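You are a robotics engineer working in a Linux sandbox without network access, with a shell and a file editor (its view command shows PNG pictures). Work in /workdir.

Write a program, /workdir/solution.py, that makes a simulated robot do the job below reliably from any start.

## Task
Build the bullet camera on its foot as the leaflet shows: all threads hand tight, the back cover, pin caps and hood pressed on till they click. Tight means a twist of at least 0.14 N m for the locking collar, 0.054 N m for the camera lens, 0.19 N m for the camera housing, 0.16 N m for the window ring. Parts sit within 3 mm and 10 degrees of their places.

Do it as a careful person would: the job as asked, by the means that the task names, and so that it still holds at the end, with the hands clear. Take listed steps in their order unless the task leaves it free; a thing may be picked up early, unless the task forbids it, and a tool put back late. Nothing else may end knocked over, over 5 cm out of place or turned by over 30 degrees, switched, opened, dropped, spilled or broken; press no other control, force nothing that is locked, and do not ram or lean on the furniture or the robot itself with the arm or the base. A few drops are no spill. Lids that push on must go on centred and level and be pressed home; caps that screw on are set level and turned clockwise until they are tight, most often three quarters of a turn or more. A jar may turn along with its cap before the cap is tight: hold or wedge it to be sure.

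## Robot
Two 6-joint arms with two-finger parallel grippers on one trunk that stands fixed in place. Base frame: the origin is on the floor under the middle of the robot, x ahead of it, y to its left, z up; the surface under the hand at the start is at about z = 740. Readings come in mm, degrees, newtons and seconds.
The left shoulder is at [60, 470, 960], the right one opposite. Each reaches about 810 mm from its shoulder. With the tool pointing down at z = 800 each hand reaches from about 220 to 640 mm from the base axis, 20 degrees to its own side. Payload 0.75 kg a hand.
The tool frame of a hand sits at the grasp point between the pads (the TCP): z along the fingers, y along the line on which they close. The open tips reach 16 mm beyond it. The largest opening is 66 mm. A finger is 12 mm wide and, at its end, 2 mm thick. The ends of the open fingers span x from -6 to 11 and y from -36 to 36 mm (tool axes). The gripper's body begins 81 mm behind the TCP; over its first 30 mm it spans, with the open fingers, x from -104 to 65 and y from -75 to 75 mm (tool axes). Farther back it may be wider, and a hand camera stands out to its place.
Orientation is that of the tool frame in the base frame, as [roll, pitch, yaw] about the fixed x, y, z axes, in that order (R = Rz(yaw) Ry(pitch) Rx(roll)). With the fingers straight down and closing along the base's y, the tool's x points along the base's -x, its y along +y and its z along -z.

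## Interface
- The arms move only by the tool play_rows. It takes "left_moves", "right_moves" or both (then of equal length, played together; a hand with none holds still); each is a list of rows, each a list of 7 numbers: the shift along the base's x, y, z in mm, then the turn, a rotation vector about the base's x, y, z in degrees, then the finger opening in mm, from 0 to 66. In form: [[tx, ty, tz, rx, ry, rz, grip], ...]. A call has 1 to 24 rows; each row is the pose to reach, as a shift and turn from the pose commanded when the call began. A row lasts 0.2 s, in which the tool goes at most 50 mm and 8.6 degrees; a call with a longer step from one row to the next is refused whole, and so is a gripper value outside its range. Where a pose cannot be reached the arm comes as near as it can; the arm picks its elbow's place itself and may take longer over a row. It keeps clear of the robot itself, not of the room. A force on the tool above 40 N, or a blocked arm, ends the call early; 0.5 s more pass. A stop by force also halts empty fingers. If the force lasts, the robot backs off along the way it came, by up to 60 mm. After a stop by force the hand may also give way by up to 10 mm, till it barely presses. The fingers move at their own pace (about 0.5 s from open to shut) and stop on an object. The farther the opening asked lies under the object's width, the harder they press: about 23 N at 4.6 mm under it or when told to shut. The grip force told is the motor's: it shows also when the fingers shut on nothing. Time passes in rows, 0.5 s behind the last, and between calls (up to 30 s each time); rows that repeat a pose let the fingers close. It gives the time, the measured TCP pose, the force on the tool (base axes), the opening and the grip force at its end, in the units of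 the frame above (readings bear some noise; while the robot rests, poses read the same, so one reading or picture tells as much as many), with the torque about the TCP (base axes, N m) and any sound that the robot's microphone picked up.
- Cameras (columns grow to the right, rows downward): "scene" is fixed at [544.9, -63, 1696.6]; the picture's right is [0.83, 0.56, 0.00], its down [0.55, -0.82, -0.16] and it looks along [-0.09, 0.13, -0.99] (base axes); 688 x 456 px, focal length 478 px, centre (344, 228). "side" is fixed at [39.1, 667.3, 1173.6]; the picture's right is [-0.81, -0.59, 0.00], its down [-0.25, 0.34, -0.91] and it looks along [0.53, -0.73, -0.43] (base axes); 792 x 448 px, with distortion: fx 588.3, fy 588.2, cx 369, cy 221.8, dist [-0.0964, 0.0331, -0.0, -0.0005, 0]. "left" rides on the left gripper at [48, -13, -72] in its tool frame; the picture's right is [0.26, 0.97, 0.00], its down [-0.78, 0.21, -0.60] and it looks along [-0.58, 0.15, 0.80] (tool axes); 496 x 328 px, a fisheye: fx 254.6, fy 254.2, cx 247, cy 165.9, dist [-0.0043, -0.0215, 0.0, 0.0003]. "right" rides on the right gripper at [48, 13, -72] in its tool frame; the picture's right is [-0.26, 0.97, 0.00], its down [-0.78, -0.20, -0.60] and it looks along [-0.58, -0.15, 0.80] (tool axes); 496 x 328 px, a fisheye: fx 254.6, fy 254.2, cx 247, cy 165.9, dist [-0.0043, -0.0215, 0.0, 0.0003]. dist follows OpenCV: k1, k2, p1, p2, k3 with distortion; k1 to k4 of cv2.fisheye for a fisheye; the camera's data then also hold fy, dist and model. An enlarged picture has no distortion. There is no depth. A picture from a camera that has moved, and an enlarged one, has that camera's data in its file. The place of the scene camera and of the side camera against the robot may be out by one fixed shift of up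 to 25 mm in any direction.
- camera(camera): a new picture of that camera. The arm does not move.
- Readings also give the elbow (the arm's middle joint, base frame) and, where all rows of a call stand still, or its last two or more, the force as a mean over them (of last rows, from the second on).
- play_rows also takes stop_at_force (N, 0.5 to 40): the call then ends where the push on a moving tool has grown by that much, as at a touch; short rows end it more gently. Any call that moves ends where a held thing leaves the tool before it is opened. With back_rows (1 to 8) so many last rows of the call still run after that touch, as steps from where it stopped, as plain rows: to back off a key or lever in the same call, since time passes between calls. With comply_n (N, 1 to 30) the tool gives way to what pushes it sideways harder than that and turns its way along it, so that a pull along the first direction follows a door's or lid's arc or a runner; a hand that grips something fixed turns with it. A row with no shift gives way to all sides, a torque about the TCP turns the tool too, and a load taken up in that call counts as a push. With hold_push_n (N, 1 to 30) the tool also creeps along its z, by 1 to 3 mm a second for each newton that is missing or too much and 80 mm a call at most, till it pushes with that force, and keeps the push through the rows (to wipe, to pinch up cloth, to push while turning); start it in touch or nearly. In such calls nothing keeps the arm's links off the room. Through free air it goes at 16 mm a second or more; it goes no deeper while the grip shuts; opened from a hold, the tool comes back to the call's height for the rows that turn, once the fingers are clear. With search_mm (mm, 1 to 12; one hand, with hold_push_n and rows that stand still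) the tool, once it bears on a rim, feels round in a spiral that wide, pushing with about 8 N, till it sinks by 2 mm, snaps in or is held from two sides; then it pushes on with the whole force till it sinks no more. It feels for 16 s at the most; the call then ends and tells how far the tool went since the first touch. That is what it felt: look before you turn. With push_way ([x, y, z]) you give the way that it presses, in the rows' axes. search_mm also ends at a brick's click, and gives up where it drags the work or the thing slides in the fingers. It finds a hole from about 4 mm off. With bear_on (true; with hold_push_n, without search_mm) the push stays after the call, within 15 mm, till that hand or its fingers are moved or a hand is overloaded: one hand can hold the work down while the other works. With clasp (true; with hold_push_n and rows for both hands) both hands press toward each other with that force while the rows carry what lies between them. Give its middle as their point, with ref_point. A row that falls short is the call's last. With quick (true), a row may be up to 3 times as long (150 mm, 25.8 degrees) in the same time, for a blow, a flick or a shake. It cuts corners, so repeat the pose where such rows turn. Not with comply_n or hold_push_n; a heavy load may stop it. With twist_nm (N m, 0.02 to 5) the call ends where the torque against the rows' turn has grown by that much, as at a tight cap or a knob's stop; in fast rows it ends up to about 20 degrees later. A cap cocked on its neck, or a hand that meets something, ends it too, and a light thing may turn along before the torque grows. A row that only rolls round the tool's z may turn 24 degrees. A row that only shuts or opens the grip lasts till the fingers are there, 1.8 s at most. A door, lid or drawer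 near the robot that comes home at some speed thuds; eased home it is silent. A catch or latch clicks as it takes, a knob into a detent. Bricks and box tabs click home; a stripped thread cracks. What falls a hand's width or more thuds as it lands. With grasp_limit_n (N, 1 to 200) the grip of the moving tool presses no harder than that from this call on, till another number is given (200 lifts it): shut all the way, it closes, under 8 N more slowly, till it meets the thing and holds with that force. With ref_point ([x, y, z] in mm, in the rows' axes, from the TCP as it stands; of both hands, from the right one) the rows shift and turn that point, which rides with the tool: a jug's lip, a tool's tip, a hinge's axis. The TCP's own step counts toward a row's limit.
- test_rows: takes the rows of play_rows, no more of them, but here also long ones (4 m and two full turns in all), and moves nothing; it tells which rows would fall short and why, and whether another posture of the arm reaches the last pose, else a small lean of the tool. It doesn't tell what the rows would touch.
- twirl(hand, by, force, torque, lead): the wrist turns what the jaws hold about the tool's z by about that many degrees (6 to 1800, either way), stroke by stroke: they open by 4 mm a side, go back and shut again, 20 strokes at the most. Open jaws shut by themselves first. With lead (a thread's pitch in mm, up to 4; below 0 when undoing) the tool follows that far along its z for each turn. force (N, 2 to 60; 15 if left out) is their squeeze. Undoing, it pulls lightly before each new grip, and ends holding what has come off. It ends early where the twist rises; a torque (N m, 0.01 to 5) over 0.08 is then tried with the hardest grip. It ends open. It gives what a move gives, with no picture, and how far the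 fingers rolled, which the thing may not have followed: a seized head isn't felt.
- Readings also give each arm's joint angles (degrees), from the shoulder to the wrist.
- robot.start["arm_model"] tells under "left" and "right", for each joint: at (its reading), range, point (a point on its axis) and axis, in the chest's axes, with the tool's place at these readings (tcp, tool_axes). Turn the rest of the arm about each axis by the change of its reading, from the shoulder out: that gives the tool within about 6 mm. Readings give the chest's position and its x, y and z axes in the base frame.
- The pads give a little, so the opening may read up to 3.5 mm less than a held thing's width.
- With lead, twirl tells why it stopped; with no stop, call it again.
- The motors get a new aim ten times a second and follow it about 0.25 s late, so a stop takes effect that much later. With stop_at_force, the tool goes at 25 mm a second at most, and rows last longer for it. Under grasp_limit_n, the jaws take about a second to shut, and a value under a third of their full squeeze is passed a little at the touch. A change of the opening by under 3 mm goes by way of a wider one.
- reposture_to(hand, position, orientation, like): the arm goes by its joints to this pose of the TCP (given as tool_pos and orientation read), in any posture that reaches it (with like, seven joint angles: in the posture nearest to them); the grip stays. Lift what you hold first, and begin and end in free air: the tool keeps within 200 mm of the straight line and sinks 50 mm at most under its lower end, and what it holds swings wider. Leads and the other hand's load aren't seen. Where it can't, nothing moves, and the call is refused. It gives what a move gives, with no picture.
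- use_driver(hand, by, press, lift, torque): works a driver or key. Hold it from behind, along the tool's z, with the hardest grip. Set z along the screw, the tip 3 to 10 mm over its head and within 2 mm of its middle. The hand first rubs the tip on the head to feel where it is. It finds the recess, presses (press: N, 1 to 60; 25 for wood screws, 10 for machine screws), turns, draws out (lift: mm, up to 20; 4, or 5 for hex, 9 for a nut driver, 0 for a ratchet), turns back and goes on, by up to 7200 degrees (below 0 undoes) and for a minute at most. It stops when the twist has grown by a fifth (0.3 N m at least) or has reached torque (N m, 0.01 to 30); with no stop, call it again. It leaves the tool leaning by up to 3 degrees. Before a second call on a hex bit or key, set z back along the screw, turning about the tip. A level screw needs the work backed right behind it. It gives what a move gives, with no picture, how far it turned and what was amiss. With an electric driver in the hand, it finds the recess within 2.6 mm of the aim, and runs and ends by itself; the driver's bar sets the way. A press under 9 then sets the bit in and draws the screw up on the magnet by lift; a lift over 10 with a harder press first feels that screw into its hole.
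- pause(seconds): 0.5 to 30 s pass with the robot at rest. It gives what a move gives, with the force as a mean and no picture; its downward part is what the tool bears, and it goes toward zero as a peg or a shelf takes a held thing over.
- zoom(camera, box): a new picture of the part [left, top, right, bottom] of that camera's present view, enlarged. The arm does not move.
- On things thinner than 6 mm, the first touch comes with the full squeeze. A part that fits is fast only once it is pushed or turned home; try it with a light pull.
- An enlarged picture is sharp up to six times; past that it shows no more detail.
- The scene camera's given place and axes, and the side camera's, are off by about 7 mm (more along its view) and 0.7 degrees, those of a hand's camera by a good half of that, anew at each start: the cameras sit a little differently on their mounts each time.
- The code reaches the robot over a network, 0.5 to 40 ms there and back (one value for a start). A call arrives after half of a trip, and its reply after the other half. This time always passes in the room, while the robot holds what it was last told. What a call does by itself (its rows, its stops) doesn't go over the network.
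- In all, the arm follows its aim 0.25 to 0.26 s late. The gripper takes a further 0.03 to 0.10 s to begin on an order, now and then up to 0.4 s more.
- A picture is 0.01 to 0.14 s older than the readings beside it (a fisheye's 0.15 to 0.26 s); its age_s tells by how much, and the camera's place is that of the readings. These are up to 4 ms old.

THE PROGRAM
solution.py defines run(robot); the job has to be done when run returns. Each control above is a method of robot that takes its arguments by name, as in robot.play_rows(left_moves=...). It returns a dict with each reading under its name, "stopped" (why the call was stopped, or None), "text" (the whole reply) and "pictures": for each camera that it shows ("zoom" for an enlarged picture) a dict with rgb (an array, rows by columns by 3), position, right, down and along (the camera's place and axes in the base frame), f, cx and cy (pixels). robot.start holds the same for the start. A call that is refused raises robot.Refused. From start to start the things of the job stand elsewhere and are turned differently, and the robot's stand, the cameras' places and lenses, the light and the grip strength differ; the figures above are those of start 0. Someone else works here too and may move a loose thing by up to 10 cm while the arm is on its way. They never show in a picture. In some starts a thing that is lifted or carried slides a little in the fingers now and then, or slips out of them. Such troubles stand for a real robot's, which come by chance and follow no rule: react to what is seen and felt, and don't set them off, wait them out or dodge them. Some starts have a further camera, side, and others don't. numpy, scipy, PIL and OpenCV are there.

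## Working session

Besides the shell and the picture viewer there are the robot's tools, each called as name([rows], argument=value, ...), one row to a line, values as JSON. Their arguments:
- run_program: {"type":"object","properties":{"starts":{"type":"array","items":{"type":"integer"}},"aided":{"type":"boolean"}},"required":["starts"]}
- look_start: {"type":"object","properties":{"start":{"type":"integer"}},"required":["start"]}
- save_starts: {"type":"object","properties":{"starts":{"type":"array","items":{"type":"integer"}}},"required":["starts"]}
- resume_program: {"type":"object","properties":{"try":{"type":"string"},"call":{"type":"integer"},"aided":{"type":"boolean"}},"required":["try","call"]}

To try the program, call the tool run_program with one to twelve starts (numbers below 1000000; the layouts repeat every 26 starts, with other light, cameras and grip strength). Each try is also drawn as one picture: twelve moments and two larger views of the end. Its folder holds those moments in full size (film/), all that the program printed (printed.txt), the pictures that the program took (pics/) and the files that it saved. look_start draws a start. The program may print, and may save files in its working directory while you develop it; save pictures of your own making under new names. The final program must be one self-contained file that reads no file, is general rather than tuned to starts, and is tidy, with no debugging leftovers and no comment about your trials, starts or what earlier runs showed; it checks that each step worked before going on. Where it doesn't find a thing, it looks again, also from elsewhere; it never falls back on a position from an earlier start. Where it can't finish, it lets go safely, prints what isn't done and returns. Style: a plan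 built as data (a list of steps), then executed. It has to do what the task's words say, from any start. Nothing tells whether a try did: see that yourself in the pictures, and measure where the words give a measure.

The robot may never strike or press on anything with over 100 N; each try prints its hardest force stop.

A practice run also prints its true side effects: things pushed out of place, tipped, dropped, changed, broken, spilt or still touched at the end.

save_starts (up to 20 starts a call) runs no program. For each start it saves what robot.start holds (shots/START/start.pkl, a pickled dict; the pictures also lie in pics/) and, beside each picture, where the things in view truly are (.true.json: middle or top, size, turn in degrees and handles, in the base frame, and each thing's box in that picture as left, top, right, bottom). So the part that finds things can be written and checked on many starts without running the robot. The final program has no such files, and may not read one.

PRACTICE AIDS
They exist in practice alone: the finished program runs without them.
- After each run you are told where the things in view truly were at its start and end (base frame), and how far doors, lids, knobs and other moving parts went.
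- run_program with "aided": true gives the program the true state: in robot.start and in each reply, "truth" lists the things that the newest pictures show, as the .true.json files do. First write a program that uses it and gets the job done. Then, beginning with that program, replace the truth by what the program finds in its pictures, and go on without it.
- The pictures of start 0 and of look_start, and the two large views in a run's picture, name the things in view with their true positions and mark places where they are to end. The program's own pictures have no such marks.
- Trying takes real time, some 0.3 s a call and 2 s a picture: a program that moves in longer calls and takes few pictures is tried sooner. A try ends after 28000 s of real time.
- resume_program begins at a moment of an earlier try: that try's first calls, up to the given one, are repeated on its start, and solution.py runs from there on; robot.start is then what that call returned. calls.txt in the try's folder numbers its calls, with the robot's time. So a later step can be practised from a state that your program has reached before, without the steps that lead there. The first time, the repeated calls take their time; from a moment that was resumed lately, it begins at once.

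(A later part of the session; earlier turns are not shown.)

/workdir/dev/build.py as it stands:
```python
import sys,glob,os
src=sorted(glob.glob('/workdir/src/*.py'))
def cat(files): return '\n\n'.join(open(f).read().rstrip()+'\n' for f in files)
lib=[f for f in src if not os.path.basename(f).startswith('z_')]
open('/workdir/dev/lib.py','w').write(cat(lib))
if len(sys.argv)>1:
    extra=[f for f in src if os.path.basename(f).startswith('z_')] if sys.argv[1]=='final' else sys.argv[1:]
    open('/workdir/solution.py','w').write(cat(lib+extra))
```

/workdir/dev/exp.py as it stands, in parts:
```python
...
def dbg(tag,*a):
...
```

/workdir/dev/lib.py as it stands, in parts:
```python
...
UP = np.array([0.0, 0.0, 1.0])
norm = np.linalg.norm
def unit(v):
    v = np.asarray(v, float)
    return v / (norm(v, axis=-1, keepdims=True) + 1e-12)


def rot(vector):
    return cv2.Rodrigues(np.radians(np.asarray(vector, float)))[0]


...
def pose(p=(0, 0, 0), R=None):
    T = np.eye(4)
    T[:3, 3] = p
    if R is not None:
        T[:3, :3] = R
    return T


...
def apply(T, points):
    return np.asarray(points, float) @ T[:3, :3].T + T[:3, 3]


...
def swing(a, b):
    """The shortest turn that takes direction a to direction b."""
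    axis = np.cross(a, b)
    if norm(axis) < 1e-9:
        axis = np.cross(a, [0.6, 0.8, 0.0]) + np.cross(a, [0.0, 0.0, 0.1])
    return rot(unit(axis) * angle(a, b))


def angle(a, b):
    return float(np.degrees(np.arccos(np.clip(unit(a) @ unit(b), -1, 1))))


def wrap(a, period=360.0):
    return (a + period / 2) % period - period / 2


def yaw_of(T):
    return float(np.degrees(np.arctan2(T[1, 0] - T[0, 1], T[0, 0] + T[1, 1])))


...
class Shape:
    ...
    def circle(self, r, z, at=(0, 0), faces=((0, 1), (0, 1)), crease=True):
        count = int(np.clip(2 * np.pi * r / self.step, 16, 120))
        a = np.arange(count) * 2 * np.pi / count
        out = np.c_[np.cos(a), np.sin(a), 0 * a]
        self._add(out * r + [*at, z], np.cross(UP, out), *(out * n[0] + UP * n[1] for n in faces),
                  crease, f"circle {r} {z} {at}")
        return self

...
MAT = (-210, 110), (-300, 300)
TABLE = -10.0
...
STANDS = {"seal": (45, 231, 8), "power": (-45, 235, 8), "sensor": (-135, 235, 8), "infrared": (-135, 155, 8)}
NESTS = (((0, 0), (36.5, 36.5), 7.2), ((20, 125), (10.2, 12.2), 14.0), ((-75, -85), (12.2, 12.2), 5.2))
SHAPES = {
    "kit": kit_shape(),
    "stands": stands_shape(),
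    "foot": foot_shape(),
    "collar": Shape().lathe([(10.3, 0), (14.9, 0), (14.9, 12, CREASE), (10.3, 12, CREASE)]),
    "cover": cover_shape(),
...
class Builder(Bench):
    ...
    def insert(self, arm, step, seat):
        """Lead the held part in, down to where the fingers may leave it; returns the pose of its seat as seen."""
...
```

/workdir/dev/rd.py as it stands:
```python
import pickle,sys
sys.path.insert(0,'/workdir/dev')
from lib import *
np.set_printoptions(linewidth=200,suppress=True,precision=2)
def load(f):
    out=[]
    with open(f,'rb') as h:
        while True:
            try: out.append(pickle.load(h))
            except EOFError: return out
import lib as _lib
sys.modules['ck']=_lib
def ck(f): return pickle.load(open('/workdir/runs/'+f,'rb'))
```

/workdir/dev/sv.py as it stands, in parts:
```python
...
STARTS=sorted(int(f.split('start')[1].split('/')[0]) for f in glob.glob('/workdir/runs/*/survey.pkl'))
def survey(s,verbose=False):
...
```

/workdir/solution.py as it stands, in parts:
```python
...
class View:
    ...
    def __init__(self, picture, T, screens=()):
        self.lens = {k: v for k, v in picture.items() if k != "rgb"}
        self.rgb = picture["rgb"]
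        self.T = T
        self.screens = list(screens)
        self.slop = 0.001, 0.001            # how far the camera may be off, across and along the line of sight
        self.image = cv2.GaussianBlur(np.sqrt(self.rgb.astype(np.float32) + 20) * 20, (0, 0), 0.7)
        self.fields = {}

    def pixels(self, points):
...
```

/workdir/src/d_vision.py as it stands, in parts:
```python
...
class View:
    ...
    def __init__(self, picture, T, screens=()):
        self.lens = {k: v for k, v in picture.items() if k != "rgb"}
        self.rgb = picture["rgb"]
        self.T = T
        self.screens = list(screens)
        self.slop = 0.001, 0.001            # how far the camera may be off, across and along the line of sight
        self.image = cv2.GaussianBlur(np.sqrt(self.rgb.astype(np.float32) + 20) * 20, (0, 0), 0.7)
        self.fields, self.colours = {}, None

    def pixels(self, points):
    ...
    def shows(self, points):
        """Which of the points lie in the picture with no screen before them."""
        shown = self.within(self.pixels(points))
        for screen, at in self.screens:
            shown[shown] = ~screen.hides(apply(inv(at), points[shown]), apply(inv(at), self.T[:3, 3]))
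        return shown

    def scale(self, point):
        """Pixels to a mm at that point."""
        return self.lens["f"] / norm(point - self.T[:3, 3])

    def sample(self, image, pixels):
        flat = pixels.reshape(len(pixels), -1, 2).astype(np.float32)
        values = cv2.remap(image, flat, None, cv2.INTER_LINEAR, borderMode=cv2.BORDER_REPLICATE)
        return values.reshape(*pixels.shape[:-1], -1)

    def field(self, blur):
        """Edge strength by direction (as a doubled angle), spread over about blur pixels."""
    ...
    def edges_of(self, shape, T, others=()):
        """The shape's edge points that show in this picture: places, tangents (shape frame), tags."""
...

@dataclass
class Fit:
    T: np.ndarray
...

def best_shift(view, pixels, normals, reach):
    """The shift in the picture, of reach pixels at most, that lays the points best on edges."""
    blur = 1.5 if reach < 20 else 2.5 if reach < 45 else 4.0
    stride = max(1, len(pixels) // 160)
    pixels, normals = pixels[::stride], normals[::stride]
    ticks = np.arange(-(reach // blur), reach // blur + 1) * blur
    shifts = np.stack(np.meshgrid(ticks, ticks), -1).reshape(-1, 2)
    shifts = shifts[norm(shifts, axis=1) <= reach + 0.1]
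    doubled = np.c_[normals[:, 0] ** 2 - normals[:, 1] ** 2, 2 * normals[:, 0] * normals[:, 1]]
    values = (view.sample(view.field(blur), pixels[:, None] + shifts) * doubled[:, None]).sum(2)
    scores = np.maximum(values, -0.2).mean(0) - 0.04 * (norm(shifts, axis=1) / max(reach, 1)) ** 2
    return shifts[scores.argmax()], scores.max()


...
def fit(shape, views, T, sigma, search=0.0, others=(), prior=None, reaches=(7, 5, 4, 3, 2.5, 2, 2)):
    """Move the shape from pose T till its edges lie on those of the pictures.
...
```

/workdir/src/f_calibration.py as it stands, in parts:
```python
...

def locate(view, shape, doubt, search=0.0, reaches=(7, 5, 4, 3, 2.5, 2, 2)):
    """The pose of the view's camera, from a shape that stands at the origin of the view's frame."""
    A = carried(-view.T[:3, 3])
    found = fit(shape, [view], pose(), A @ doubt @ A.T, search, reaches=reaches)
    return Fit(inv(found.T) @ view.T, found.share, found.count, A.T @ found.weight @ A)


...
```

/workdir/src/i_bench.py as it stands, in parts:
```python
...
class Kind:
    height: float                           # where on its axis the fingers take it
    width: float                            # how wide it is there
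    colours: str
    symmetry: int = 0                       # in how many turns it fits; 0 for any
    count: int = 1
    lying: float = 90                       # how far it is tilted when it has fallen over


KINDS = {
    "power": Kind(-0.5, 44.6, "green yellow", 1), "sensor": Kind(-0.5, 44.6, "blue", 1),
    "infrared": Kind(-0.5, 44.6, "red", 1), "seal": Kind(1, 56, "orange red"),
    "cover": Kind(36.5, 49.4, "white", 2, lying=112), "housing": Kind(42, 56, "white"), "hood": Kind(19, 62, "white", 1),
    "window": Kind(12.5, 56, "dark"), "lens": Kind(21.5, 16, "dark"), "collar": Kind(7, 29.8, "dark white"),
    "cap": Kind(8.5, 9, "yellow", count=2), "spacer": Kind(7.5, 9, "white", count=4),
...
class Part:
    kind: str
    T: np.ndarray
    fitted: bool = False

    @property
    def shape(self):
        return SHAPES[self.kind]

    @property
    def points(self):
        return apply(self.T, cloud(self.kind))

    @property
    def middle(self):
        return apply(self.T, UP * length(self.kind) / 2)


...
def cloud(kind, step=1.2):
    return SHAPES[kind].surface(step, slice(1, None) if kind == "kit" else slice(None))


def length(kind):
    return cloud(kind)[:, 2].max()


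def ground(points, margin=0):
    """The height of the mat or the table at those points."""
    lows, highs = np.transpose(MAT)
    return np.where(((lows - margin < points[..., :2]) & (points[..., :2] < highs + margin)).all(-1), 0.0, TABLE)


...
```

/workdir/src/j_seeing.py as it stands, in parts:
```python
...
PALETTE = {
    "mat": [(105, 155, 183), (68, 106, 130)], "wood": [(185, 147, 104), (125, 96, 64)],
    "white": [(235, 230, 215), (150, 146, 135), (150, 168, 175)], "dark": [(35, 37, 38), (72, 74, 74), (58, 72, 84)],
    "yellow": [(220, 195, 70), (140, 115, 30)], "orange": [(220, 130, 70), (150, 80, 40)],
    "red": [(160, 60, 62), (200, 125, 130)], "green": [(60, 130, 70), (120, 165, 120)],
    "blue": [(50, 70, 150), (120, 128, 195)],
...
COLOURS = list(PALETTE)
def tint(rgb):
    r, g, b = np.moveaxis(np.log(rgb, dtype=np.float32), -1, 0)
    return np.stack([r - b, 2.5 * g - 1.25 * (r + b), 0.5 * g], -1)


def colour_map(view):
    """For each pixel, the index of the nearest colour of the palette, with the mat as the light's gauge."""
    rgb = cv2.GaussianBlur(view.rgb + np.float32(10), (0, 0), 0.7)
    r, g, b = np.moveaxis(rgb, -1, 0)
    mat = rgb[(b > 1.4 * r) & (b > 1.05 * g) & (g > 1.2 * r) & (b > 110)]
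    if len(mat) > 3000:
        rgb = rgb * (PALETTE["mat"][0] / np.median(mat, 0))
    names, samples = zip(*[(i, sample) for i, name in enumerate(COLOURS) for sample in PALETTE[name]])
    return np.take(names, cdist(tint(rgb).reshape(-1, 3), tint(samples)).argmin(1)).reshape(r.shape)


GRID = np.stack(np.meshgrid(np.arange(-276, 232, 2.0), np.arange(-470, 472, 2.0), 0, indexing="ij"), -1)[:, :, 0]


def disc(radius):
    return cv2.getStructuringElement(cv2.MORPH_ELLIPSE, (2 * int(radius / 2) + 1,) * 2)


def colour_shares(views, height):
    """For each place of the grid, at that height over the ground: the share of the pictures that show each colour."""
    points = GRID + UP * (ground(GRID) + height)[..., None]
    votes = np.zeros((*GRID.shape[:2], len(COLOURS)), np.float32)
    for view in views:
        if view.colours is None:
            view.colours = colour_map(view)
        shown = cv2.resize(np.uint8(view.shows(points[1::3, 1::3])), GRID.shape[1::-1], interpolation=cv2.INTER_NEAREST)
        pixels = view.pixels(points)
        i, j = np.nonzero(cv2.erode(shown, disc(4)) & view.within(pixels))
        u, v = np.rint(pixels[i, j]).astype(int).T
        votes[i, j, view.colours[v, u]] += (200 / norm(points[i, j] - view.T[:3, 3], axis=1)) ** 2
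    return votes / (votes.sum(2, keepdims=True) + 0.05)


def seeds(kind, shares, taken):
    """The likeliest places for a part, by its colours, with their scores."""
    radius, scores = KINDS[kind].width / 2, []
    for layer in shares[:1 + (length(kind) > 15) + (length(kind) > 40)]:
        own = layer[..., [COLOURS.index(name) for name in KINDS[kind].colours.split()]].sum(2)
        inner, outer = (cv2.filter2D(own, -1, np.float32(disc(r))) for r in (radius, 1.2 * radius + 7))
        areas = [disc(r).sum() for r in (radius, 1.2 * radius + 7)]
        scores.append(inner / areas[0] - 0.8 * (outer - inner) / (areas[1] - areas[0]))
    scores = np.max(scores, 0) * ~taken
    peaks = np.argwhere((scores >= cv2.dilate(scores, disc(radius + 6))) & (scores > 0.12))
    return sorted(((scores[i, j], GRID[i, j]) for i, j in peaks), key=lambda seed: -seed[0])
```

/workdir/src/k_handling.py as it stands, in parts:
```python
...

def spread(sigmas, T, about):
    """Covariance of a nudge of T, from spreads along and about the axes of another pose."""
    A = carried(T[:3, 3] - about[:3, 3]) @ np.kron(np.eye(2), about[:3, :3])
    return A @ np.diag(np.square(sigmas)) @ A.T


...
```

View /tmp/a.png

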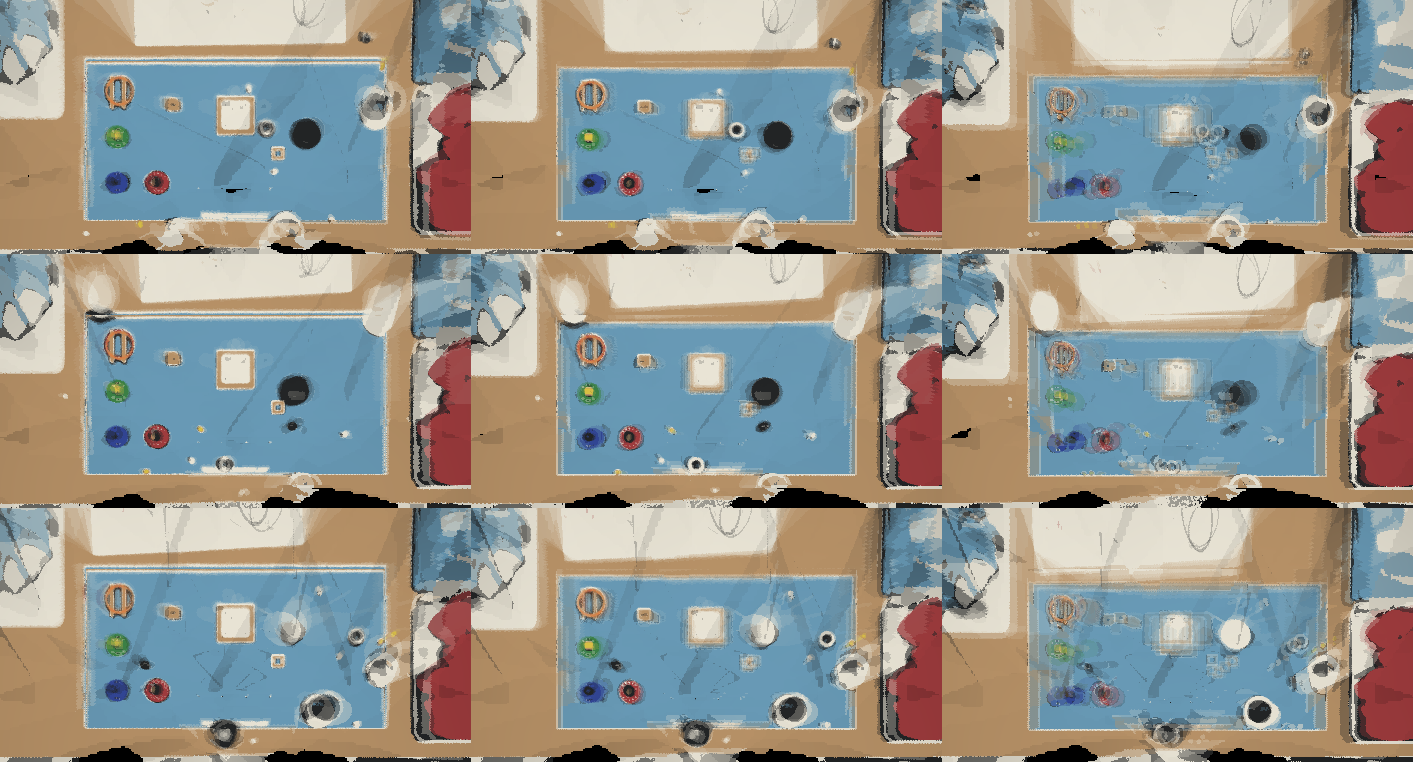

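```bash
cd /workdir; python - <<'E'
p='/workdir/src/j_seeing.py'; s=open(p).read()
s=s[:s.index('def seeds(')]+'''def find_clutter(shares, parts):
    """Where things that are no parts stand beside the mat."""
    bare = cv2.blur(shares[..., COLOURS.index("wood")], (3, 3)) > 0.3
    other = ~bare & (ground(GRID, 8) < 0) & (GRID[..., 0] > MAT[0][0] - 30) & ~footprints(parts, 8)
    return cv2.morphologyEx(np.uint8(other), cv2.MORPH_OPEN, disc(42)) > 0


def footprints(parts, margin):
    covered = np.zeros(GRID.shape[:2], np.uint8)
    for part in parts:
        cv2.fillConvexPoly(covered, cv2.convexHull(np.int32(np.rint((part.points - GRID[0, 0])[::7, 1::-1] / 2))), 1)
    return cv2.dilate(covered, disc(margin)) > 0


def seeds(kind, shares, taken):
    """The likeliest places for a part, by its colours."""
    radius, scores = KINDS[kind].width / 2, []
    for layer in shares[:1 + (length(kind) > 15) + (length(kind) > 40)]:
        own = layer[..., KINDS[kind].shades].sum(2) * ~taken
        inner, outer = (cv2.filter2D(own, -1, np.float32(disc(r))) for r in (radius, 1.2 * radius + 7))
        areas = [disc(r).sum() for r in (radius, 1.2 * radius + 7)]
        scores.append(inner / areas[0] - 0.8 * (outer - inner) / (areas[1] - areas[0]))
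    scores = np.max(scores, 0) * ~taken
    peaks = np.nonzero((scores >= cv2.dilate(scores, disc(0.6 * radius + 6))) & (scores > 0.08))
    return GRID[peaks][np.argsort(-scores[peaks])]


def postures(kind):
    """The ways other than upright in which a part may lean or lie."""
    lying = KINDS[kind].lying
    rings = ((25, 6), (60, 8), (90, 12), (180, 1)) if length(kind) < 30 > KINDS[kind].width + 10 else \\
        ((12, 8), (24, 12), (36, 16), (48, 16), (lying, 20), (180, 1))
    return [rot(rot(UP * 360 * i / count)[:, 0] * tilt) for tilt, count in rings for i in range(count)]


def rested(kind, R, places):
    """The origins of a part that is turned by R and rests on the ground with its middle over those places."""
    points = (cloud(kind, 1 + KINDS[kind].width // 10) - UP * length(kind) / 2) @ R.T
    points = points[points[:, 2] < points[:, 2].min() - TABLE]
    heights = (ground(places[:, None] + points) - points[:, 2]).max(1)
    return np.c_[places[:, :2], heights] - R[:, 2] * length(kind) / 2


def match(kind, views, R, origins, others, blur=2.0):
    """Of the poses with these origins, the one whose edges and colours best suit the pictures; and its score."""
    T, scores, total = pose(origins.mean(0), R), np.zeros(len(origins)), 0.3
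    for view in views:
        points, tangents, _ = view.edges_of(SHAPES[kind], T, others)
        if len(points) >= 10:
            some = slice(None, None, len(points) // 80 + 1)
            pixels, normals = view.normals(apply(T, points[some]), tangents[some] @ R.T)
            middle = R[:, 2] * length(kind) / 2
            shifts = view.pixels(origins + middle) - view.pixels(T[:3, 3] + middle)
            scores += edge_scores(view, pixels, normals, shifts, blur)
            total += 1
    return scores.max() / total, pose(origins[scores.argmax()], R)


def colour_share(kind, views, T):
    """How much of the part's shape at T has the part's colours in the pictures."""
    points = cloud(kind, 1 + KINDS[kind].width // 10)
    points = apply(T, points + unit(UP * length(kind) / 2 - points))
    hits = []
    for view in views:
        u, v = np.rint(view.pixels(points[view.shows(points)])).astype(int).T
        hits += list(np.isin(view.colours[v, u], KINDS[kind].shades))
    return np.mean(hits) if hits else 0.0


def examine(kind, views, place, reach, turns, parts):
    """The best pose of a part near that place, in any of those postures; and how well it fits, from 0 to 1."""
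    shape, symmetry = SHAPES[kind], KINDS[kind].symmetry
    ticks = np.arange(-reach, reach + 0.1, 1 + reach / 12)
    places = place + np.array([(x, y, 0) for x in ticks for y in ticks if np.hypot(x, y) <= reach + 1])
    around = place + UP * ground(place) + np.vstack([cloud(kind, 12), UP])
    views = sorted(views, key=lambda view: -view.shows(around).mean() ** 2 * view.scale(place))[:5]
    others = [(p.shape, p.T) for p in parts if norm(p.middle - place) < 90]
    options = sorted((match(kind, views[:4], R, rested(kind, R, places), ()) for R in turns), key=lambda o: -o[0])
    results = [(0.0, options[0][1])]
    for score, T in options[:4]:
        if score > 0.12:
            spin = 6 if symmetry else 0.01
            T = fit(shape, views, T, (3, 3, 2, 5, 5, spin), 0, others, reaches=(5, 4, 3, 2)).T
            if symmetry:
                T = max((match(kind, views, T[:3, :3] @ rot(UP * yaw), T[None, :3, 3], others, 1.5)
                         for yaw in range(0, 360 // symmetry, 12)), key=lambda o: o[0])[1]
            found = fit(shape, views, T, (2, 2, 2, 4, 4, spin), 0, others, reaches=(4, 3, 2, 2))
            level = pose(R=swing(found.T[:3, 2], UP) @ found.T[:3, :3])
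            if angle(found.T[:3, 2], UP) < 2 + 100 / KINDS[kind].width:
                level[:3, 3] = apply(found.T, UP * length(kind) / 2) - UP * length(kind) / 2
                found = fit(shape, views, level, (2, 2, 2, 0.01, 0.01, spin), 0, others, reaches=(3, 2, 2))
            results.append((found.share * colour_share(kind, views, found.T) ** 0.5, found.T))
            dbg("examined", kind, score, found.share, colour_share(kind, views, found.T), found.count, found.T)
    return max(results, key=lambda result: result[0])
'''
open(p,'w').write(s)
p='/workdir/src/d_vision.py'; s=open(p).read()
s=s.replace('''def best_shift(view, pixels, normals, reach):''','''def edge_scores(view, pixels, normals, shifts, blur):
    """How well the points lie on edges of the picture after each of the shifts."""
    doubled = np.c_[normals[:, 0] ** 2 - normals[:, 1] ** 2, 2 * normals[:, 0] * normals[:, 1]]
    values = (view.sample(view.field(blur), pixels[:, None] + shifts) * doubled[:, None]).sum(2)
    return np.maximum(values, -0.2).mean(0)


def best_shift(view, pixels, normals, reach):''')
s=s.replace('''    doubled = np.c_[normals[:, 0] ** 2 - normals[:, 1] ** 2, 2 * normals[:, 0] * normals[:, 1]]
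    values = (view.sample(view.field(blur), pixels[:, None] + shifts) * doubled[:, None]).sum(2)
    scores = np.maximum(values, -0.2).mean(0) - 0.04''','''    scores = edge_scores(view, pixels, normals, shifts, blur) - 0.04''')
open(p,'w').write(s)
p='/workdir/src/i_bench.py'; s=open(p).read()
s=s.replace('''fallen over

''','''fallen over

    @property
    def shades(self):
        return [COLOURS.index(name) for name in self.colours.split()]

''',1)
open(p,'w').write(s)
E
cat > dev/det1.py <<'E'
import sys; sys.path.insert(0,"/workdir/dev")
from sv import *
import time,lib
L=[]
lib.dbg=lambda *a: L.append(a)
R={}
for s in STARTS:
    vs,tr=survey(s); f=[v for v in vs if v.name in('left','right')]
    for v in f: v.colours=colour_map(v); v.slop=.4,.4
    t0=time.time()
    for k,c,tl,y in tr:
        L.clear(); q,T=examine(k,f,c*(1,1,0)+(2,-2,0),5,[np.eye(3)] if tl<4 else postures(k),[]) if k not in STANDS else (None,None)
        if q is None: continue
        m=apply(T,UP*length(k)/2); b=[l for l in L if l[-1] is T]; b=b[0] if b else [0]*6
        R.setdefault(k,[]).append(f'{s}:{q:.2f}({b[2]:.2f},{b[3]:.2f},{b[4]:.2f})'+(f' d{norm(m-c):.0f}' if norm(m-c)>2 else '')+(f' t{tl}/{angle(T[:3,2],UP):.0f}' if tl>3 or T[2,2]<.999 else '')+(f' y{wrap(yaw_of(T)-y,360/KINDS[k].symmetry):.0f}' if KINDS[k].symmetry else ''))
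    print(s,round(time.time()-t0,1),end='; ')
for k in R: print('\n',k,' | '.join(R[k]))
E
python dev/build.py; python dev/det1.py
```

```text
26 5.3; 27 4.1; 29 3.1; 30 5.5; 32 4.5; 33 6.1; 34 3.2; 36 2.6; 37 2.9; 38 2.9; 39 4.0; 40 3.4; 
 spacer 26:0.75(0.41,0.80,0.88) | 26:0.81(0.39,0.81,0.99) | 26:0.77(0.44,0.81,0.90) | 26:0.80(0.41,0.82,0.95) | 27:0.76(0.40,0.78,0.94) | 27:0.87(0.48,0.88,0.97) | 27:0.72(0.34,0.73,0.97) | 27:0.66(0.35,0.75,0.77) | 29:0.77(0.39,0.85,0.82) | 29:0.79(0.46,0.83,0.90) | 29:0.78(0.40,0.81,0.93) | 29:0.57(0.24,0.63,0.82) | 30:0.74(0.43,0.79,0.88) | 30:0.79(0.48,0.83,0.91) | 30:0.31(0.31,0.40,0.60) d3 | 30:0.80(0.41,0.81,0.96) | 32:0.70(0.38,0.73,0.92) | 32:0.83(0.38,0.85,0.95) | 32:0.44(0.34,0.50,0.79) t90/87 | 32:0.86(0.52,0.89,0.93) | 33:0.69(0.38,0.74,0.87) | 33:0.61(0.39,0.77,0.64) | 33:0.68(0.31,0.81,0.69) | 33:0.76(0.44,0.80,0.91) | 34:0.80(0.39,0.83,0.93) | 34:0.59(0.34,0.65,0.83) | 34:0.82(0.45,0.85,0.94) | 34:0.71(0.32,0.76,0.87) | 36:0.64(0.27,0.70,0.82) | 36:0.82(0.44,0.86,0.91) | 36:0.80(0.43,0.84,0.92) | 36:0.72(0.30,0.84,0.73) | 37:0.80(0.43,0.83,0.94) | 37:0.80(0.38,0.83,0.92) | 37:0.71(0.27,0.71,0.99) | 37:0.73(0.28,0.81,0.80) | 38:0.76(0.37,0.78,0.96) | 38:0.85(0.52,0.86,0.97) | 38:0.82(0.44,0.84,0.95) | 38:0.70(0.36,0.75,0.87) | 39:0.60(0.32,0.70,0.75) d2 | 39:0.45(0.35,0.60,0.57) | 39:0.68(0.38,0.80,0.72) | 39:0.86(0.44,0.88,0.96) | 40:0.78(0.39,0.81,0.94) | 40:0.75(0.43,0.82,0.84) | 40:0.79(0.42,0.83,0.90) | 40:0.74(0.33,0.74,1.00)

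 collar 26:0.72(0.33,0.73,0.99) t39/42 | 27:0.63(0.28,0.64,0.98) t41/43 | 29:0.94(0.55,0.94,0.99) | 30:0.93(0.60,0.93,1.00) | 32:0.80(0.33,0.81,0.98) t41/40 | 33:0.80(0.46,0.80,1.00) | 34:0.94(0.59,0.95,1.00) | 36:0.82(0.50,0.83,0.98) | 37:0.92(0.42,0.92,0.99) t27/27 | 38:0.88(0.50,0.91,0.95) | 39:0.78(0.53,0.78,1.00) | 40:0.93(0.55,0.94,0.99)

 cover 26:0.86(0.48,0.86,0.99) y-1 | 27:0.82(0.60,0.83,0.97) y-0 | 29:0.77(0.43,0.78,0.96) y0 | 30:0.69(0.36,0.71,0.95) d3 t45/38 y1 | 32:0.83(0.51,0.84,0.98) y-0 | 33:0.71(0.49,0.72,0.96) y1 | 34:0.80(0.47,0.80,1.00) y-1 | 36:0.72(0.35,0.73,0.97) y-1 | 37:0.84(0.46,0.84,1.00) y1 | 38:0.79(0.45,0.80,0.97) y1 | 39:0.74(0.40,0.76,0.96) y0 | 40:0.80(0.50,0.80,0.99) y0

 lens 26:0.85(0.52,0.88,0.93) | 27:0.79(0.49,0.82,0.91) | 29:0.74(0.51,0.81,0.85) | 30:0.51(0.37,0.80,0.41) t90/100 | 32:0.75(0.47,0.80,0.90) | 33:0.86(0.58,0.88,0.95) | 34:0.67(0.46,0.84,0.63) | 36:0.75(0.51,0.78,0.93) | 37:0.69(0.36,0.83,0.71) | 38:0.84(0.51,0.86,0.95) | 39:0.80(0.54,0.82,0.94) | 40:0.85(0.58,0.96,0.80)

 cap 26:0.62(0.53,0.86,0.51) | 26:0.66(0.33,0.77,0.74) d2 | 27:0.59(0.39,0.84,0.49) d4 t88/50 | 27:0.73(0.57,0.92,0.63) | 29:0.37(0.41,0.73,0.25) | 29:0.36(0.30,0.54,0.44) d5 t88/65 | 30:0.47(0.35,0.59,0.63) d7 t90/95 | 30:0.43(0.34,0.69,0.39) d3 | 32:0.64(0.54,0.89,0.51) | 32:0.76(0.59,0.94,0.65) | 33:0.57(0.45,0.78,0.53) | 33:0.68(0.57,0.88,0.60) | 34:0.56(0.43,0.84,0.45) | 34:0.59(0.51,0.87,0.46) | 36:0.42(0.23,0.56,0.57) d3 t88/19 | 36:0.44(0.31,0.62,0.52) | 37:0.77(0.43,0.87,0.77) | 37:0.63(0.62,0.97,0.43) | 38:0.54(0.52,0.89,0.37) | 38:0.47(0.32,0.64,0.55) d2 | 39:0.35(0.33,0.63,0.31) | 39:0.53(0.29,0.68,0.61) | 40:0.61(0.49,0.87,0.49) | 40:0.70(0.59,0.92,0.59)

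 housing 26:0.83(0.48,0.89,0.87) t12/12 | 27:0.76(0.48,0.77,0.96) | 29:0.81(0.48,0.83,0.95) | 30:0.74(0.41,0.81,0.82) t16/16 | 32:0.82(0.50,0.94,0.76) | 33:0.84(0.52,0.91,0.85) t11/11 | 34:0.87(0.56,0.92,0.89) | 36:0.78(0.49,0.79,0.97) | 37:0.85(0.54,0.91,0.86) | 38:0.88(0.59,0.98,0.82) | 39:0.87(0.55,0.92,0.89) | 40:0.81(0.40,0.93,0.76) t17/17

 window 26:0.84(0.49,0.85,0.98) | 27:0.83(0.46,0.87,0.91) | 29:0.85(0.46,0.88,0.92) | 30:0.81(0.49,0.81,0.98) | 32:0.72(0.42,0.81,0.81) t19/20 | 33:0.84(0.50,0.86,0.96) | 34:0.80(0.57,0.88,0.82) d5 t21/174 | 36:0.74(0.45,0.74,0.99) d2 | 37:0.86(0.52,0.87,0.98) | 38:0.66(0.50,0.79,0.70) | 39:0.70(0.41,0.82,0.73) t19/19 | 40:0.81(0.51,0.83,0.96)

 hood 26:0.83(0.38,0.87,0.91) y1 | 27:0.72(0.38,0.77,0.88) y6 | 29:0.80(0.55,0.91,0.77) y-3 | 30:0.90(0.41,0.94,0.90) y2 | 32:0.86(0.43,0.90,0.91) y0 | 33:0.83(0.30,0.84,0.99) t14/14 y1 | 34:0.87(0.47,0.90,0.94) d2 y-2 | 36:0.64(0.44,0.76,0.71) y-20 | 37:0.79(0.48,0.90,0.78) y3 | 38:0.66(0.45,0.80,0.69) y1 | 39:0.83(0.46,0.92,0.82) y-1 | 40:0.87(0.45,0.92,0.89) y3
```

```bash
cd /workdir; python - <<'E'
p='/workdir/src/j_seeing.py'; s=open(p).read()
a=s.index('def postures('); b=s.index('def rested(')
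s=s[:a]+'''def postures(kind):
    """The ways in which a part may stand, lean or lie."""
    rings = [(0, 1), (12, 8), (24, 12), (36, 16), (48, 16), (KINDS[kind].lying, 20)]
    if KINDS[kind].width < 20:
        rings = [(0, 1), (25, 6), (90, 9)] if kind == "spacer" else [(0, 1), (25, 6), (90, 18), (180, 1)]
    return [rot(rot(UP * (180 if kind == "spacer" and tilt == 90 else 360) * i / count)[:, 0] * tilt)
            for tilt, count in rings for i in range(count)]


'''+s[b:]
s=s[:s.index('def examine(')]+'''def polish(kind, views, T, shift, tilt, others):
    """Fit a part from T, which is that far out in place and tilt; returns how well it fits, from 0 to 1, and its pose."""
    shape, symmetry = SHAPES[kind], KINDS[kind].symmetry
    middle = pose(apply(T, UP * length(kind) / 2))
    sigma = spread((*shift, 0.01, 0.01, 0.01), T, middle) + spread((0, 0, 0, tilt, tilt, 6 if symmetry else 0), T, pose(middle[:3, 3], T[:3, :3]))
    found = fit(shape, views, T, sigma, 0, others, reaches=(6, 4, 3, 2, 2))
    if symmetry:
        turned = max((match(kind, views, found.T[:3, :3] @ rot(UP * yaw), found.T[None, :3, 3], others, 1.5)
                      for yaw in range(0, 360 // symmetry, 10)), key=lambda option: option[0])[1]
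        found = fit(shape, views, turned, sigma, 0, others, reaches=(4, 3, 2, 2))
    dbg("polished", kind, found, T, views)
    return found.share * min(1.0, 0.25 + colour_share(kind, views, found.T)), found.T


def examine(kind, views, place, reach, turns, parts):
    """The best pose of a part near that place, in any of those postures; and how well it fits, from 0 to 1."""
    ticks = np.arange(-reach, reach + 0.1, 0.8 + reach / 12)
    places = place + np.array([(x, y, 0) for x in ticks for y in ticks if np.hypot(x, y) <= reach + 1])
    around = place + UP * ground(place) + np.vstack([cloud(kind, 12), UP])
    views = sorted(views, key=lambda view: -view.shows(around).mean() ** 2 * view.scale(place))[:5]
    others = [(p.shape, p.T) for p in parts if norm(p.middle - place) < 90]
    blur = float(np.clip(np.round(1.2 * views[0].scale(place)), 2, 5))
    options = sorted((match(kind, views[:4], R, rested(kind, R, places), (), blur) for R in turns), key=lambda o: -o[0])
    results = [(0.0, options[0][1])]
    for score, T in options[:4]:
        if score > 0.15:
            quality, T = polish(kind, views, T, (3, 3, 1.5), 5, others)
            middle = apply(T, UP * length(kind) / 2)
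            if angle(T[:3, 2], UP) < 2.5 + 100 / KINDS[kind].width:
                level = swing(T[:3, 2], UP) @ T[:3, :3]
                quality, T = polish(kind, views, pose(rested(kind, level, middle[None])[0], level), (2, 2, 0.2), 0, others)
            results.append((quality + 0.03 * (T[2, 2] > 0.999) - 0.05 * (T[2, 2] < -0.5), T))
    return max(results, key=lambda result: result[0])


def find_parts(views, parts, kinds):
    """Look for one more part for each of the kinds listed; returns those that were found, and the clutter."""
    shares = [colour_shares(views, height) for height in (5, 15, 32)]
    kinds, found = list(kinds), []
    for small, thorough in itertools.product((False, True), repeat=2):
        for kind in KINDS:
            if kind in kinds and small == (KINDS[kind].width < 20):
                known = parts + found
                taken = FIXTURES | footprints(known, 5)
                if small:
                    taken |= cv2.dilate(np.uint8(find_clutter(shares[0], known)), disc(6)) > 0
                places = seeds(kind, shares, taken)[:(5 if thorough else 14) + 3 * kinds.count(kind)]
                turns = postures(kind)[:None if thorough else 1]
                reach = 4 + 0.35 * KINDS[kind].width
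                results = [examine(kind, views, place, reach, turns, known) for place in places]
                for quality, T in sorted(results, key=lambda result: -result[0]):
                    part = Part(kind, T, quality=quality)
                    apart = all(cdist(part.points[::9], p.points[::9]).min() > 0.5 and norm(p.middle - part.middle) > 8 for p in parts + found)
                    if kind in kinds and quality > (0.35 if thorough else 0.7) and apart:
                        kinds.remove(kind)
                        found.append(part)
    return found, find_clutter(shares[0], parts + found)
'''
s=s.replace('''def disc(radius):''','''FIXTURES = (GRID[..., 0] > 190) | np.any([(np.abs(GRID[..., :2] - at) < half).all(-1) for at, half, _ in NESTS], 0)


def disc(radius):''').replace("[:, :, 0]\n\n\nFIXTURES","[:, :, 0]\nFIXTURES")
s=s.replace("def match(kind, views, R, origins, others, blur=2.0):","def match(kind, views, R, origins, others, blur):")
s=s.replace('''        if view.colours is None:
            view.colours = colour_map(view)
''','').replace("view.colours[v, u]","colour_map(view)[v, u]").replace("def colour_map(view):","@functools.lru_cache(40)\ndef colour_map(view):")
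s=s.replace("return np.take(names,","return np.take(np.uint8(names),")
open(p,'w').write(s)
p='/workdir/src/d_vision.py'; s=open(p).read(); s=s.replace("        self.fields, self.colours = {}, None\n","        self.fields = {}\n"); open(p,'w').write(s)
p='/workdir/src/i_bench.py'; s=open(p).read(); s=s.replace("    fitted: bool = False\n","    fitted: bool = False\n    quality: float = 1.0                    # how well the pictures bore out its pose\n"); open(p,'w').write(s)
p='/workdir/src/k_handling.py'; s=open(p).read(); a=s.index('def spread('); b=s.index('@dataclass\nclass Leg'); sp=s[a:b]; open(p,'w').write(s[:a]+s[b:])
p='/workdir/src/f_calibration.py'; s=open(p).read(); s=s.replace('def locate(',sp+'def locate('); open(p,'w').write(s)
E
cat > dev/det2.py <<'E'
import sys; sys.path.insert(0,"/workdir/dev")
from sv import *
import time,lib
lib.dbg=lambda *a: None
ims=[]; pal=np.array([PALETTE[c][0] for c in COLOURS],np.float32)
for s in [int(a) for a in sys.argv[1:]] or STARTS:
    vs,tr=survey(s); f=[v for v in vs if v.name in('left','right')]
    for v in f: v.slop=.4,.4
    t0=time.time(); parts=[Part('foot',pose(),True)]+[Part(k,pose(at)) for k,at in STANDS.items()]
    found,cl=find_parts(f,parts,[k for k in KINDS if k not in STANDS for _ in range(KINDS[k].count)]); out=[]
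    for k,c,tl,y in tr:
        if k in STANDS: continue
        P=[p for p in found if p.kind==k and norm(p.middle-c)<12]
        if not P: out.append(f'MISS {k} {c} t{tl}'); continue
        p=P[0]; found.remove(p); parts.append(p); d=norm(p.middle-c); t=angle(p.T[:3,2],UP); dy=wrap(yaw_of(p.T)-y,360/KINDS[k].symmetry) if KINDS[k].symmetry else 0
        if d>3 or abs(t-tl)>5 or p.quality<.6 or abs(dy)>6: out.append(f'{k} q{p.quality:.2f} d{d:.0f} t{tl}/{t:.0f} y{dy:.0f}')
    out+=[f'FALSE {p.kind} q{p.quality:.2f} {p.middle.round()}' for p in found]
    print(s,'%.0fs'%(time.time()-t0),' | '.join(out),flush=True)
    im=colour_shares(f,5)@pal; im[cl]=im[cl]*.5+(128,0,128); ims.append(im[::-1,::-1].astype(np.uint8))
ims+=[0*ims[0]]*(-len(ims)%3)
cv2.imwrite('/tmp/a.png',np.vstack([np.hstack(ims[i:i+3]) for i in range(0,len(ims),3)])[...,::-1])
E
python dev/build.py; python dev/det2.py
```

```text
26 28s MISS housing [-237.   16.   22.] t12 | FALSE housing q0.45 [ 167. -232.   16.]
27 29s MISS collar [ 50. 304.   4.] t41 | cap q0.51 d2 t88/35 y0 | hood q0.80 d1 t0/0 y8 | FALSE collar q0.71 [-270. -120.    5.]
29 52s MISS spacer [ 106. -197.    5.] t0 | cap q0.46 d2 t0/0 y0 | cap q0.45 d3 t88/30 y0 | MISS hood [-112.   30.   23.] t0 | FALSE hood q0.48 [166. 123.  17.] | FALSE spacer q0.62 [-200.  -53.    4.]
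30 42s spacer q0.58 d6 t0/24 y0 | cover q0.70 d4 t45/36 y13 | MISS lens [ 149. -257.   -2.] t90 | cap q0.51 d4 t90/23 y0 | cap q0.47 d3 t0/0 y0 | MISS housing [-225. -102.   24.] t16 | FALSE housing q0.54 [178. 172.  16.] | FALSE lens q0.51 [-273.  133.    4.]
32 25s MISS spacer [ -50. -307.   -6.] t90 | FALSE spacer q0.63 [-200.  -28.    4.]
33 23s spacer q0.73 d2 t0/16 y0 | MISS spacer [-243.  -16.   -5.] t0 | cap q0.65 d1 t0/18 y0 | MISS housing [-238. -131.   22.] t11 | hood q0.72 d4 t14/9 y-14 | FALSE housing q0.48 [ 190. -205.   17.] | FALSE spacer q0.63 [-200.  -53.    4.]
34 18s window q0.76 d2 t21/5 y0 | hood q0.92 d2 t0/0 y9
36 54s cap q0.42 d2 t88/0 y0 | cap q0.51 d1 t0/0 y0 | MISS window [-146. -274.    8.] t0 | MISS hood [-143.   23.   23.] t0 | FALSE hood q0.43 [191. 195.  20.] | FALSE window q0.62 [-279. -409.   17.]
37 35s 
38 26s cap q0.59 d2 t0/0 y0 | cap q0.54 d2 t0/0 y0
39 56s MISS spacer [  63. -168.    5.] t0 | MISS spacer [ -66. -207.    5.] t0 | cap q0.44 d1 t0/0 y0 | MISS hood [-175. -165.   23.] t0 | FALSE hood q0.47 [179. 223.  21.] | FALSE spacer q0.57 [-200.  -57.    2.] | FALSE spacer q0.49 [-200.  -14.    2.]
40 57s cap q0.70 d1 t0/16 y0 | MISS housing [-224. -217.   24.] t17 | MISS hood [ -52. -273.   23.] t0 | FALSE housing q0.46 [ 166. -237.   15.] | FALSE hood q0.68 [ 170. -174.   30.]
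```

```bash
cd /workdir; python - <<'E'
p='/workdir/src/j_seeing.py'; s=open(p).read()
s=s.replace('''def find_clutter(shares, parts):
    """Where things that are no parts stand beside the mat."""''','''def find_clutter(shares, parts, size):
    """Where things of over that size, which are no parts, stand beside the mat."""''')
s=s.replace("cv2.MORPH_OPEN, disc(42)) > 0","cv2.MORPH_OPEN, disc(size / 2)) > 0")
s=s.replace('''                taken = FIXTURES | footprints(known, 5)
                if small:
                    taken |= cv2.dilate(np.uint8(find_clutter(shares[0], known)), disc(6)) > 0
''','''                clutter = np.uint8(find_clutter(shares[0], known, 60 if small else 120))
                taken = FIXTURES | footprints(known, 4) | (cv2.dilate(clutter, disc(6)) > 0)
''').replace("find_clutter(shares[0], parts + found)","find_clutter(shares[0], parts + found, 60)")
s=s.replace('''        own = layer[..., KINDS[kind].shades].sum(2) * ~taken
''','''        shades = KINDS[kind].shades + [COLOURS.index("dark")] * (kind in ("housing", "hood"))
        own = layer[..., shades].sum(2) * ~taken
''')
s=s.replace("apply(T, points + unit(UP","apply(T, points + 2 * unit(UP")
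open(p,'w').write(s)
E
python dev/build.py; python dev/det2.py
```

```text
26 31s 
27 24s MISS collar [ 50. 304.   4.] t41 | cap q0.58 d2 t88/35 y0 | hood q0.80 d1 t0/0 y8 | FALSE collar q0.73 [-270. -120.    5.]
29 22s MISS spacer [ 106. -197.    5.] t0 | cap q0.60 d1 t0/169 y0 | cap q0.49 d3 t88/30 y0 | FALSE spacer q0.62 [-200.  -53.    4.]
30 43s spacer q0.58 d6 t0/24 y0 | cover q0.70 d4 t45/36 y13 | cap q0.54 d4 t90/23 y0 | cap q0.57 d3 t0/0 y0
32 33s MISS spacer [ -50. -307.   -6.] t90 | FALSE spacer q0.63 [-200.  -28.    4.]
33 28s MISS spacer [-243.  -16.   -5.] t0 | MISS housing [-238. -131.   22.] t11 | hood q0.72 d4 t14/9 y-14 | FALSE spacer q0.63 [-200.  -53.    4.]
34 21s window q0.76 d2 t21/5 y0
36 23s cap q0.45 d2 t88/0 y0 | cap q0.57 d1 t0/0 y0 | MISS window [-146. -274.    8.] t0 | hood q0.74 d0 t0/0 y-6 | FALSE window q0.64 [-279. -409.   17.]
37 21s 
38 15s 
39 22s MISS spacer [  63. -168.    5.] t0 | spacer q0.52 d1 t0/0 y0 | cap q0.54 d1 t0/0 y0 | FALSE spacer q0.57 [-200.  -57.    2.]
40 22s MISS housing [-224. -217.   24.] t17 | FALSE housing q0.36 [ 142. -173.   30.]
```

```bash
cd /workdir; cat > dev/det3.py <<'E'
import sys; sys.path.insert(0,"/workdir/dev")
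from sv import *
import time,lib
lib.dbg=lambda *a: None
ims=[]; pal=np.array([PALETTE[c][0] for c in COLOURS],np.float32)
for s,k,c in((27,'collar',(50,304)),(29,'spacer',(106,-197)),(32,'spacer',(-50,-307)),(33,'housing',(-238,-131)),(36,'window',(-146,-274)),(39,'spacer',(63,-168)),(40,'housing',(-224,-217)),(33,'spacer',(-243,-16))):
    vs,tr=survey(s); f=[v for v in vs if v.name in('left','right')]
    for v in f: v.slop=.4,.4
    c=np.r_[c,0.]; known=[Part('foot',pose(),True)]+[Part(kk,pose(cc-UP*length(kk)/2)) for kk,cc,_,_ in tr if norm((cc-c)[:2])>3 and list(KINDS).index(kk)<list(KINDS).index(k)]
    sh=[colour_shares(f,h) for h in(5,15,32)]; small=KINDS[k].width<20
    cl=np.uint8(find_clutter(sh[0],known,60 if small else 120)); taken=FIXTURES|footprints(known,4)|(cv2.dilate(cl,disc(6))>0)
    S=seeds(k,sh,taken); d=norm(S-c,axis=1); i=d.argmin(); q,T=examine(k,f,S[i],4+.35*KINDS[k].width,postures(k),known)
    print(s,k,i,d[i].round(),len(S),round(q,2),apply(T,UP*length(k)/2),round(angle(T[:3,2],UP)))
    im=sh[0 if length(k)<15 else 1]@pal; im[taken]=im[taken]*.6+(100,0,100)
    for p in S[:20]: cv2.circle(im,tuple(np.int32((p-GRID[0,0])[1::-1]/2).tolist()),2,(255,0,0),-1)
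    cv2.circle(im,tuple(np.int32((c-GRID[0,0])[1::-1]/2).tolist()),8,(0,255,0),1)
    ims.append(im[::-1,::-1].astype(np.uint8))
cv2.imwrite('/tmp/a.png',np.vstack([np.hstack(ims[i:i+4]) for i in range(0,len(ims),4)])[...,::-1])
E
python dev/det3.py
```

```text
27 collar 3 2.0 101 0.64 [ 50.25 304.69   4.69] 42
29 spacer 83 4.0 253 0.76 [ 107.41 -198.3     6.54] 14
32 spacer 3 4.0 237 0.51 [ -50.85 -308.61   -4.8 ] 23
33 housing 10 8.0 221 0.91 [-238.68 -130.73   22.38] 11
36 window 0 2.0 14 0.55 [-148.53 -268.38   11.71] 12
39 spacer 19 1.0 237 0.7 [  63.79 -168.57    5.72] 0
40 housing 10 2.0 49 0.92 [-224.91 -217.28   24.5 ] 17
33 spacer 45 4.0 240 0.8 [-243.49  -16.37   -4.29] 0
```

View /tmp/a.png

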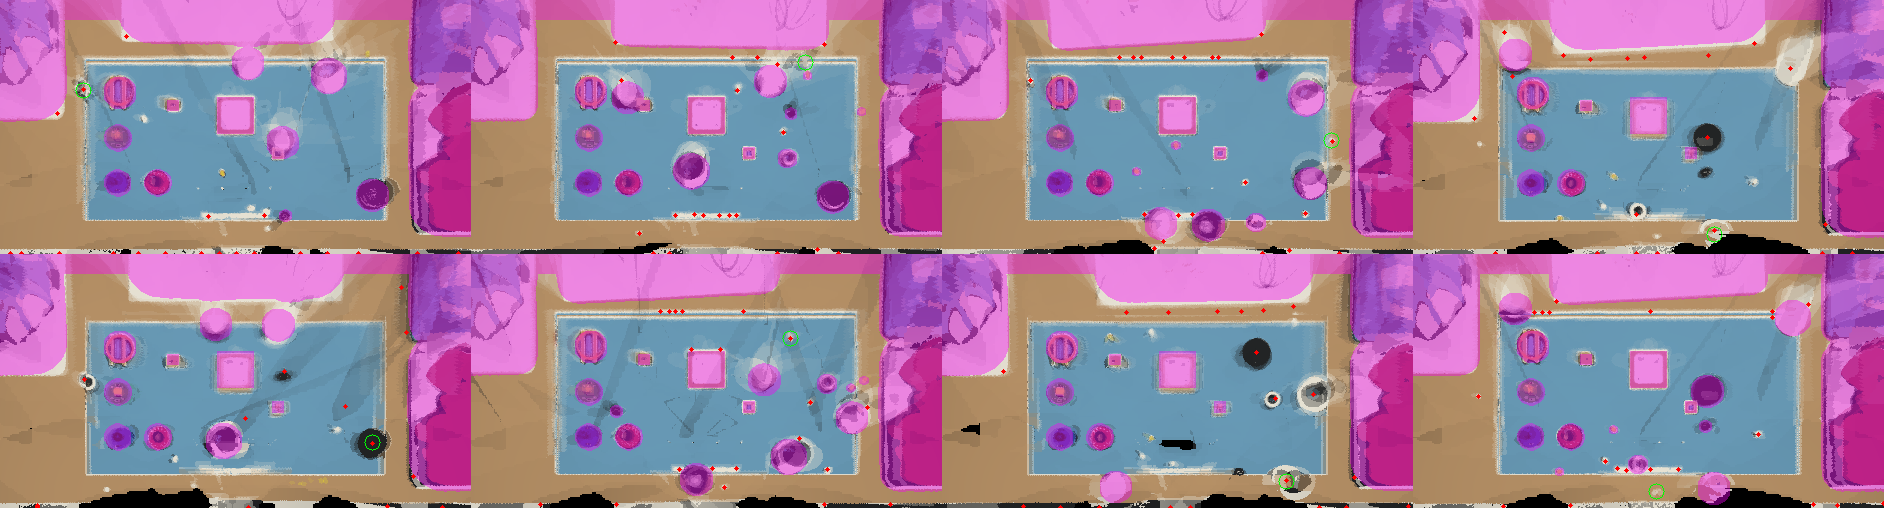

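```bash
cd /workdir; python - <<'E'
p='/workdir/src/j_seeing.py'; s=open(p).read()
a=s.index('def seeds('); b=s.index('def postures(')
s=s[:a]+'''def seeds(kind, shares, taken):
    """The likeliest places for a part: blobs of its colours that do not run on to both sides."""
    radius, scores = KINDS[kind].width / 2, []
    shades = KINDS[kind].shades + [COLOURS.index("dark")] * (kind in ("housing", "hood"))
    steps = [np.rint(rot(UP * a)[:2, 0] * (radius + 2)).astype(int) for a in range(0, 180, 30)]
    for layer in shares[:1 + (length(kind) > 15) + (length(kind) > 40)]:
        own = cv2.filter2D(layer[..., shades].sum(2) * ~taken, -1, np.float32(disc(radius) / disc(radius).sum()))
        beside = [np.minimum(np.roll(own, step, (0, 1)), np.roll(own, -step, (0, 1))) for step in steps]
        scores.append(own - np.max(beside, 0))
    scores = np.max(scores, 0) * ~taken
    peaks = np.nonzero((scores >= cv2.dilate(scores, disc(0.6 * radius + 6))) & (scores > 0.08))
    return GRID[peaks][np.argsort(-scores[peaks])]


'''+s[b:]
s=s.replace("FIXTURES = (GRID[..., 0] > 190) |","FIXTURES = (np.abs(GRID[..., 0] + 35) > 225) |")
s=s.replace('''    return np.take(np.uint8(names), cdist(tint(rgb).reshape(-1, 3), tint(samples)).argmin(1)).reshape(r.shape)
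''','''    colours = np.take(np.uint8(names), cdist(tint(rgb).reshape(-1, 3), tint(samples)).argmin(1)).reshape(r.shape)
    fringes = cv2.morphologyEx(np.uint8(colours == COLOURS.index("white")), cv2.MORPH_TOPHAT, np.ones((4, 4)))
    return np.where(fringes, COLOURS.index("mat"), colours)
''')
a=s.index("    results = [(0.0, options[0][1])]"); b=s.index("def find_parts")
s=s[:a]+'''    results = [(0.0, options[0][1])]
    for score, T in options[:4]:
        if score > 0.17:
            quality, free = polish(kind, views, T, (3, 3, 1.5), 5, others)
            results.append((quality - 0.05 * (1 + (KINDS[kind].width < 20) + (free[2, 2] < -0.5)), free))
            for start in (T, free):
                if angle(start[:3, 2], UP) < 5 + 150 / KINDS[kind].width:
                    level = swing(start[:3, 2], UP) @ start[:3, :3]
                    origin = rested(kind, level, apply(start, [UP * length(kind) / 2]))[0]
                    results.append(polish(kind, views, pose(origin, level), (2, 2, 0.2), 0, others))
    return max(results, key=lambda result: result[0])


'''+s[b:]
s=s.replace("[:(5 if thorough else 14) + 3 * kinds.count(kind)]","[:(4 if thorough else 8) + 4 * kinds.count(kind)]")
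open(p,'w').write(s)
E
python dev/build.py; python dev/det2.py
```

```text
26 29s 
27 18s collar q0.59 d1 t41/42 y0 | cap q0.48 d2 t88/35 y0 | hood q0.77 d1 t0/0 y8
29 12s cap q0.56 d2 t0/0 y0 | cap q0.40 d3 t88/0 y0
30 34s MISS spacer [-204. -191.    5.] t0 | cover q0.66 d3 t45/37 y9 | lens q0.51 d2 t90/91 y0 | cap q0.44 d4 t90/23 y0 | cap q0.54 d3 t0/0 y0 | FALSE spacer q0.90 [-257. -141.   -5.]
32 37s MISS spacer [ -50. -307.   -6.] t90 | FALSE spacer q0.53 [-200.  -28.    4.]
33 58s spacer q0.55 d1 t0/0 y0
34 21s window q0.72 d2 t21/5 y0
36 26s cap q0.42 d2 t88/0 y0 | cap q0.59 d1 t0/0 y0 | window q0.50 d7 t0/12 y0
37 21s 
38 33s cap q0.59 d2 t0/0 y0
39 28s spacer q0.58 d1 t0/0 y0 | MISS spacer [ -66. -207.    5.] t0 | cap q0.51 d1 t0/0 y0 | FALSE spacer q0.60 [-200.   59.    1.]
40 22s 
```

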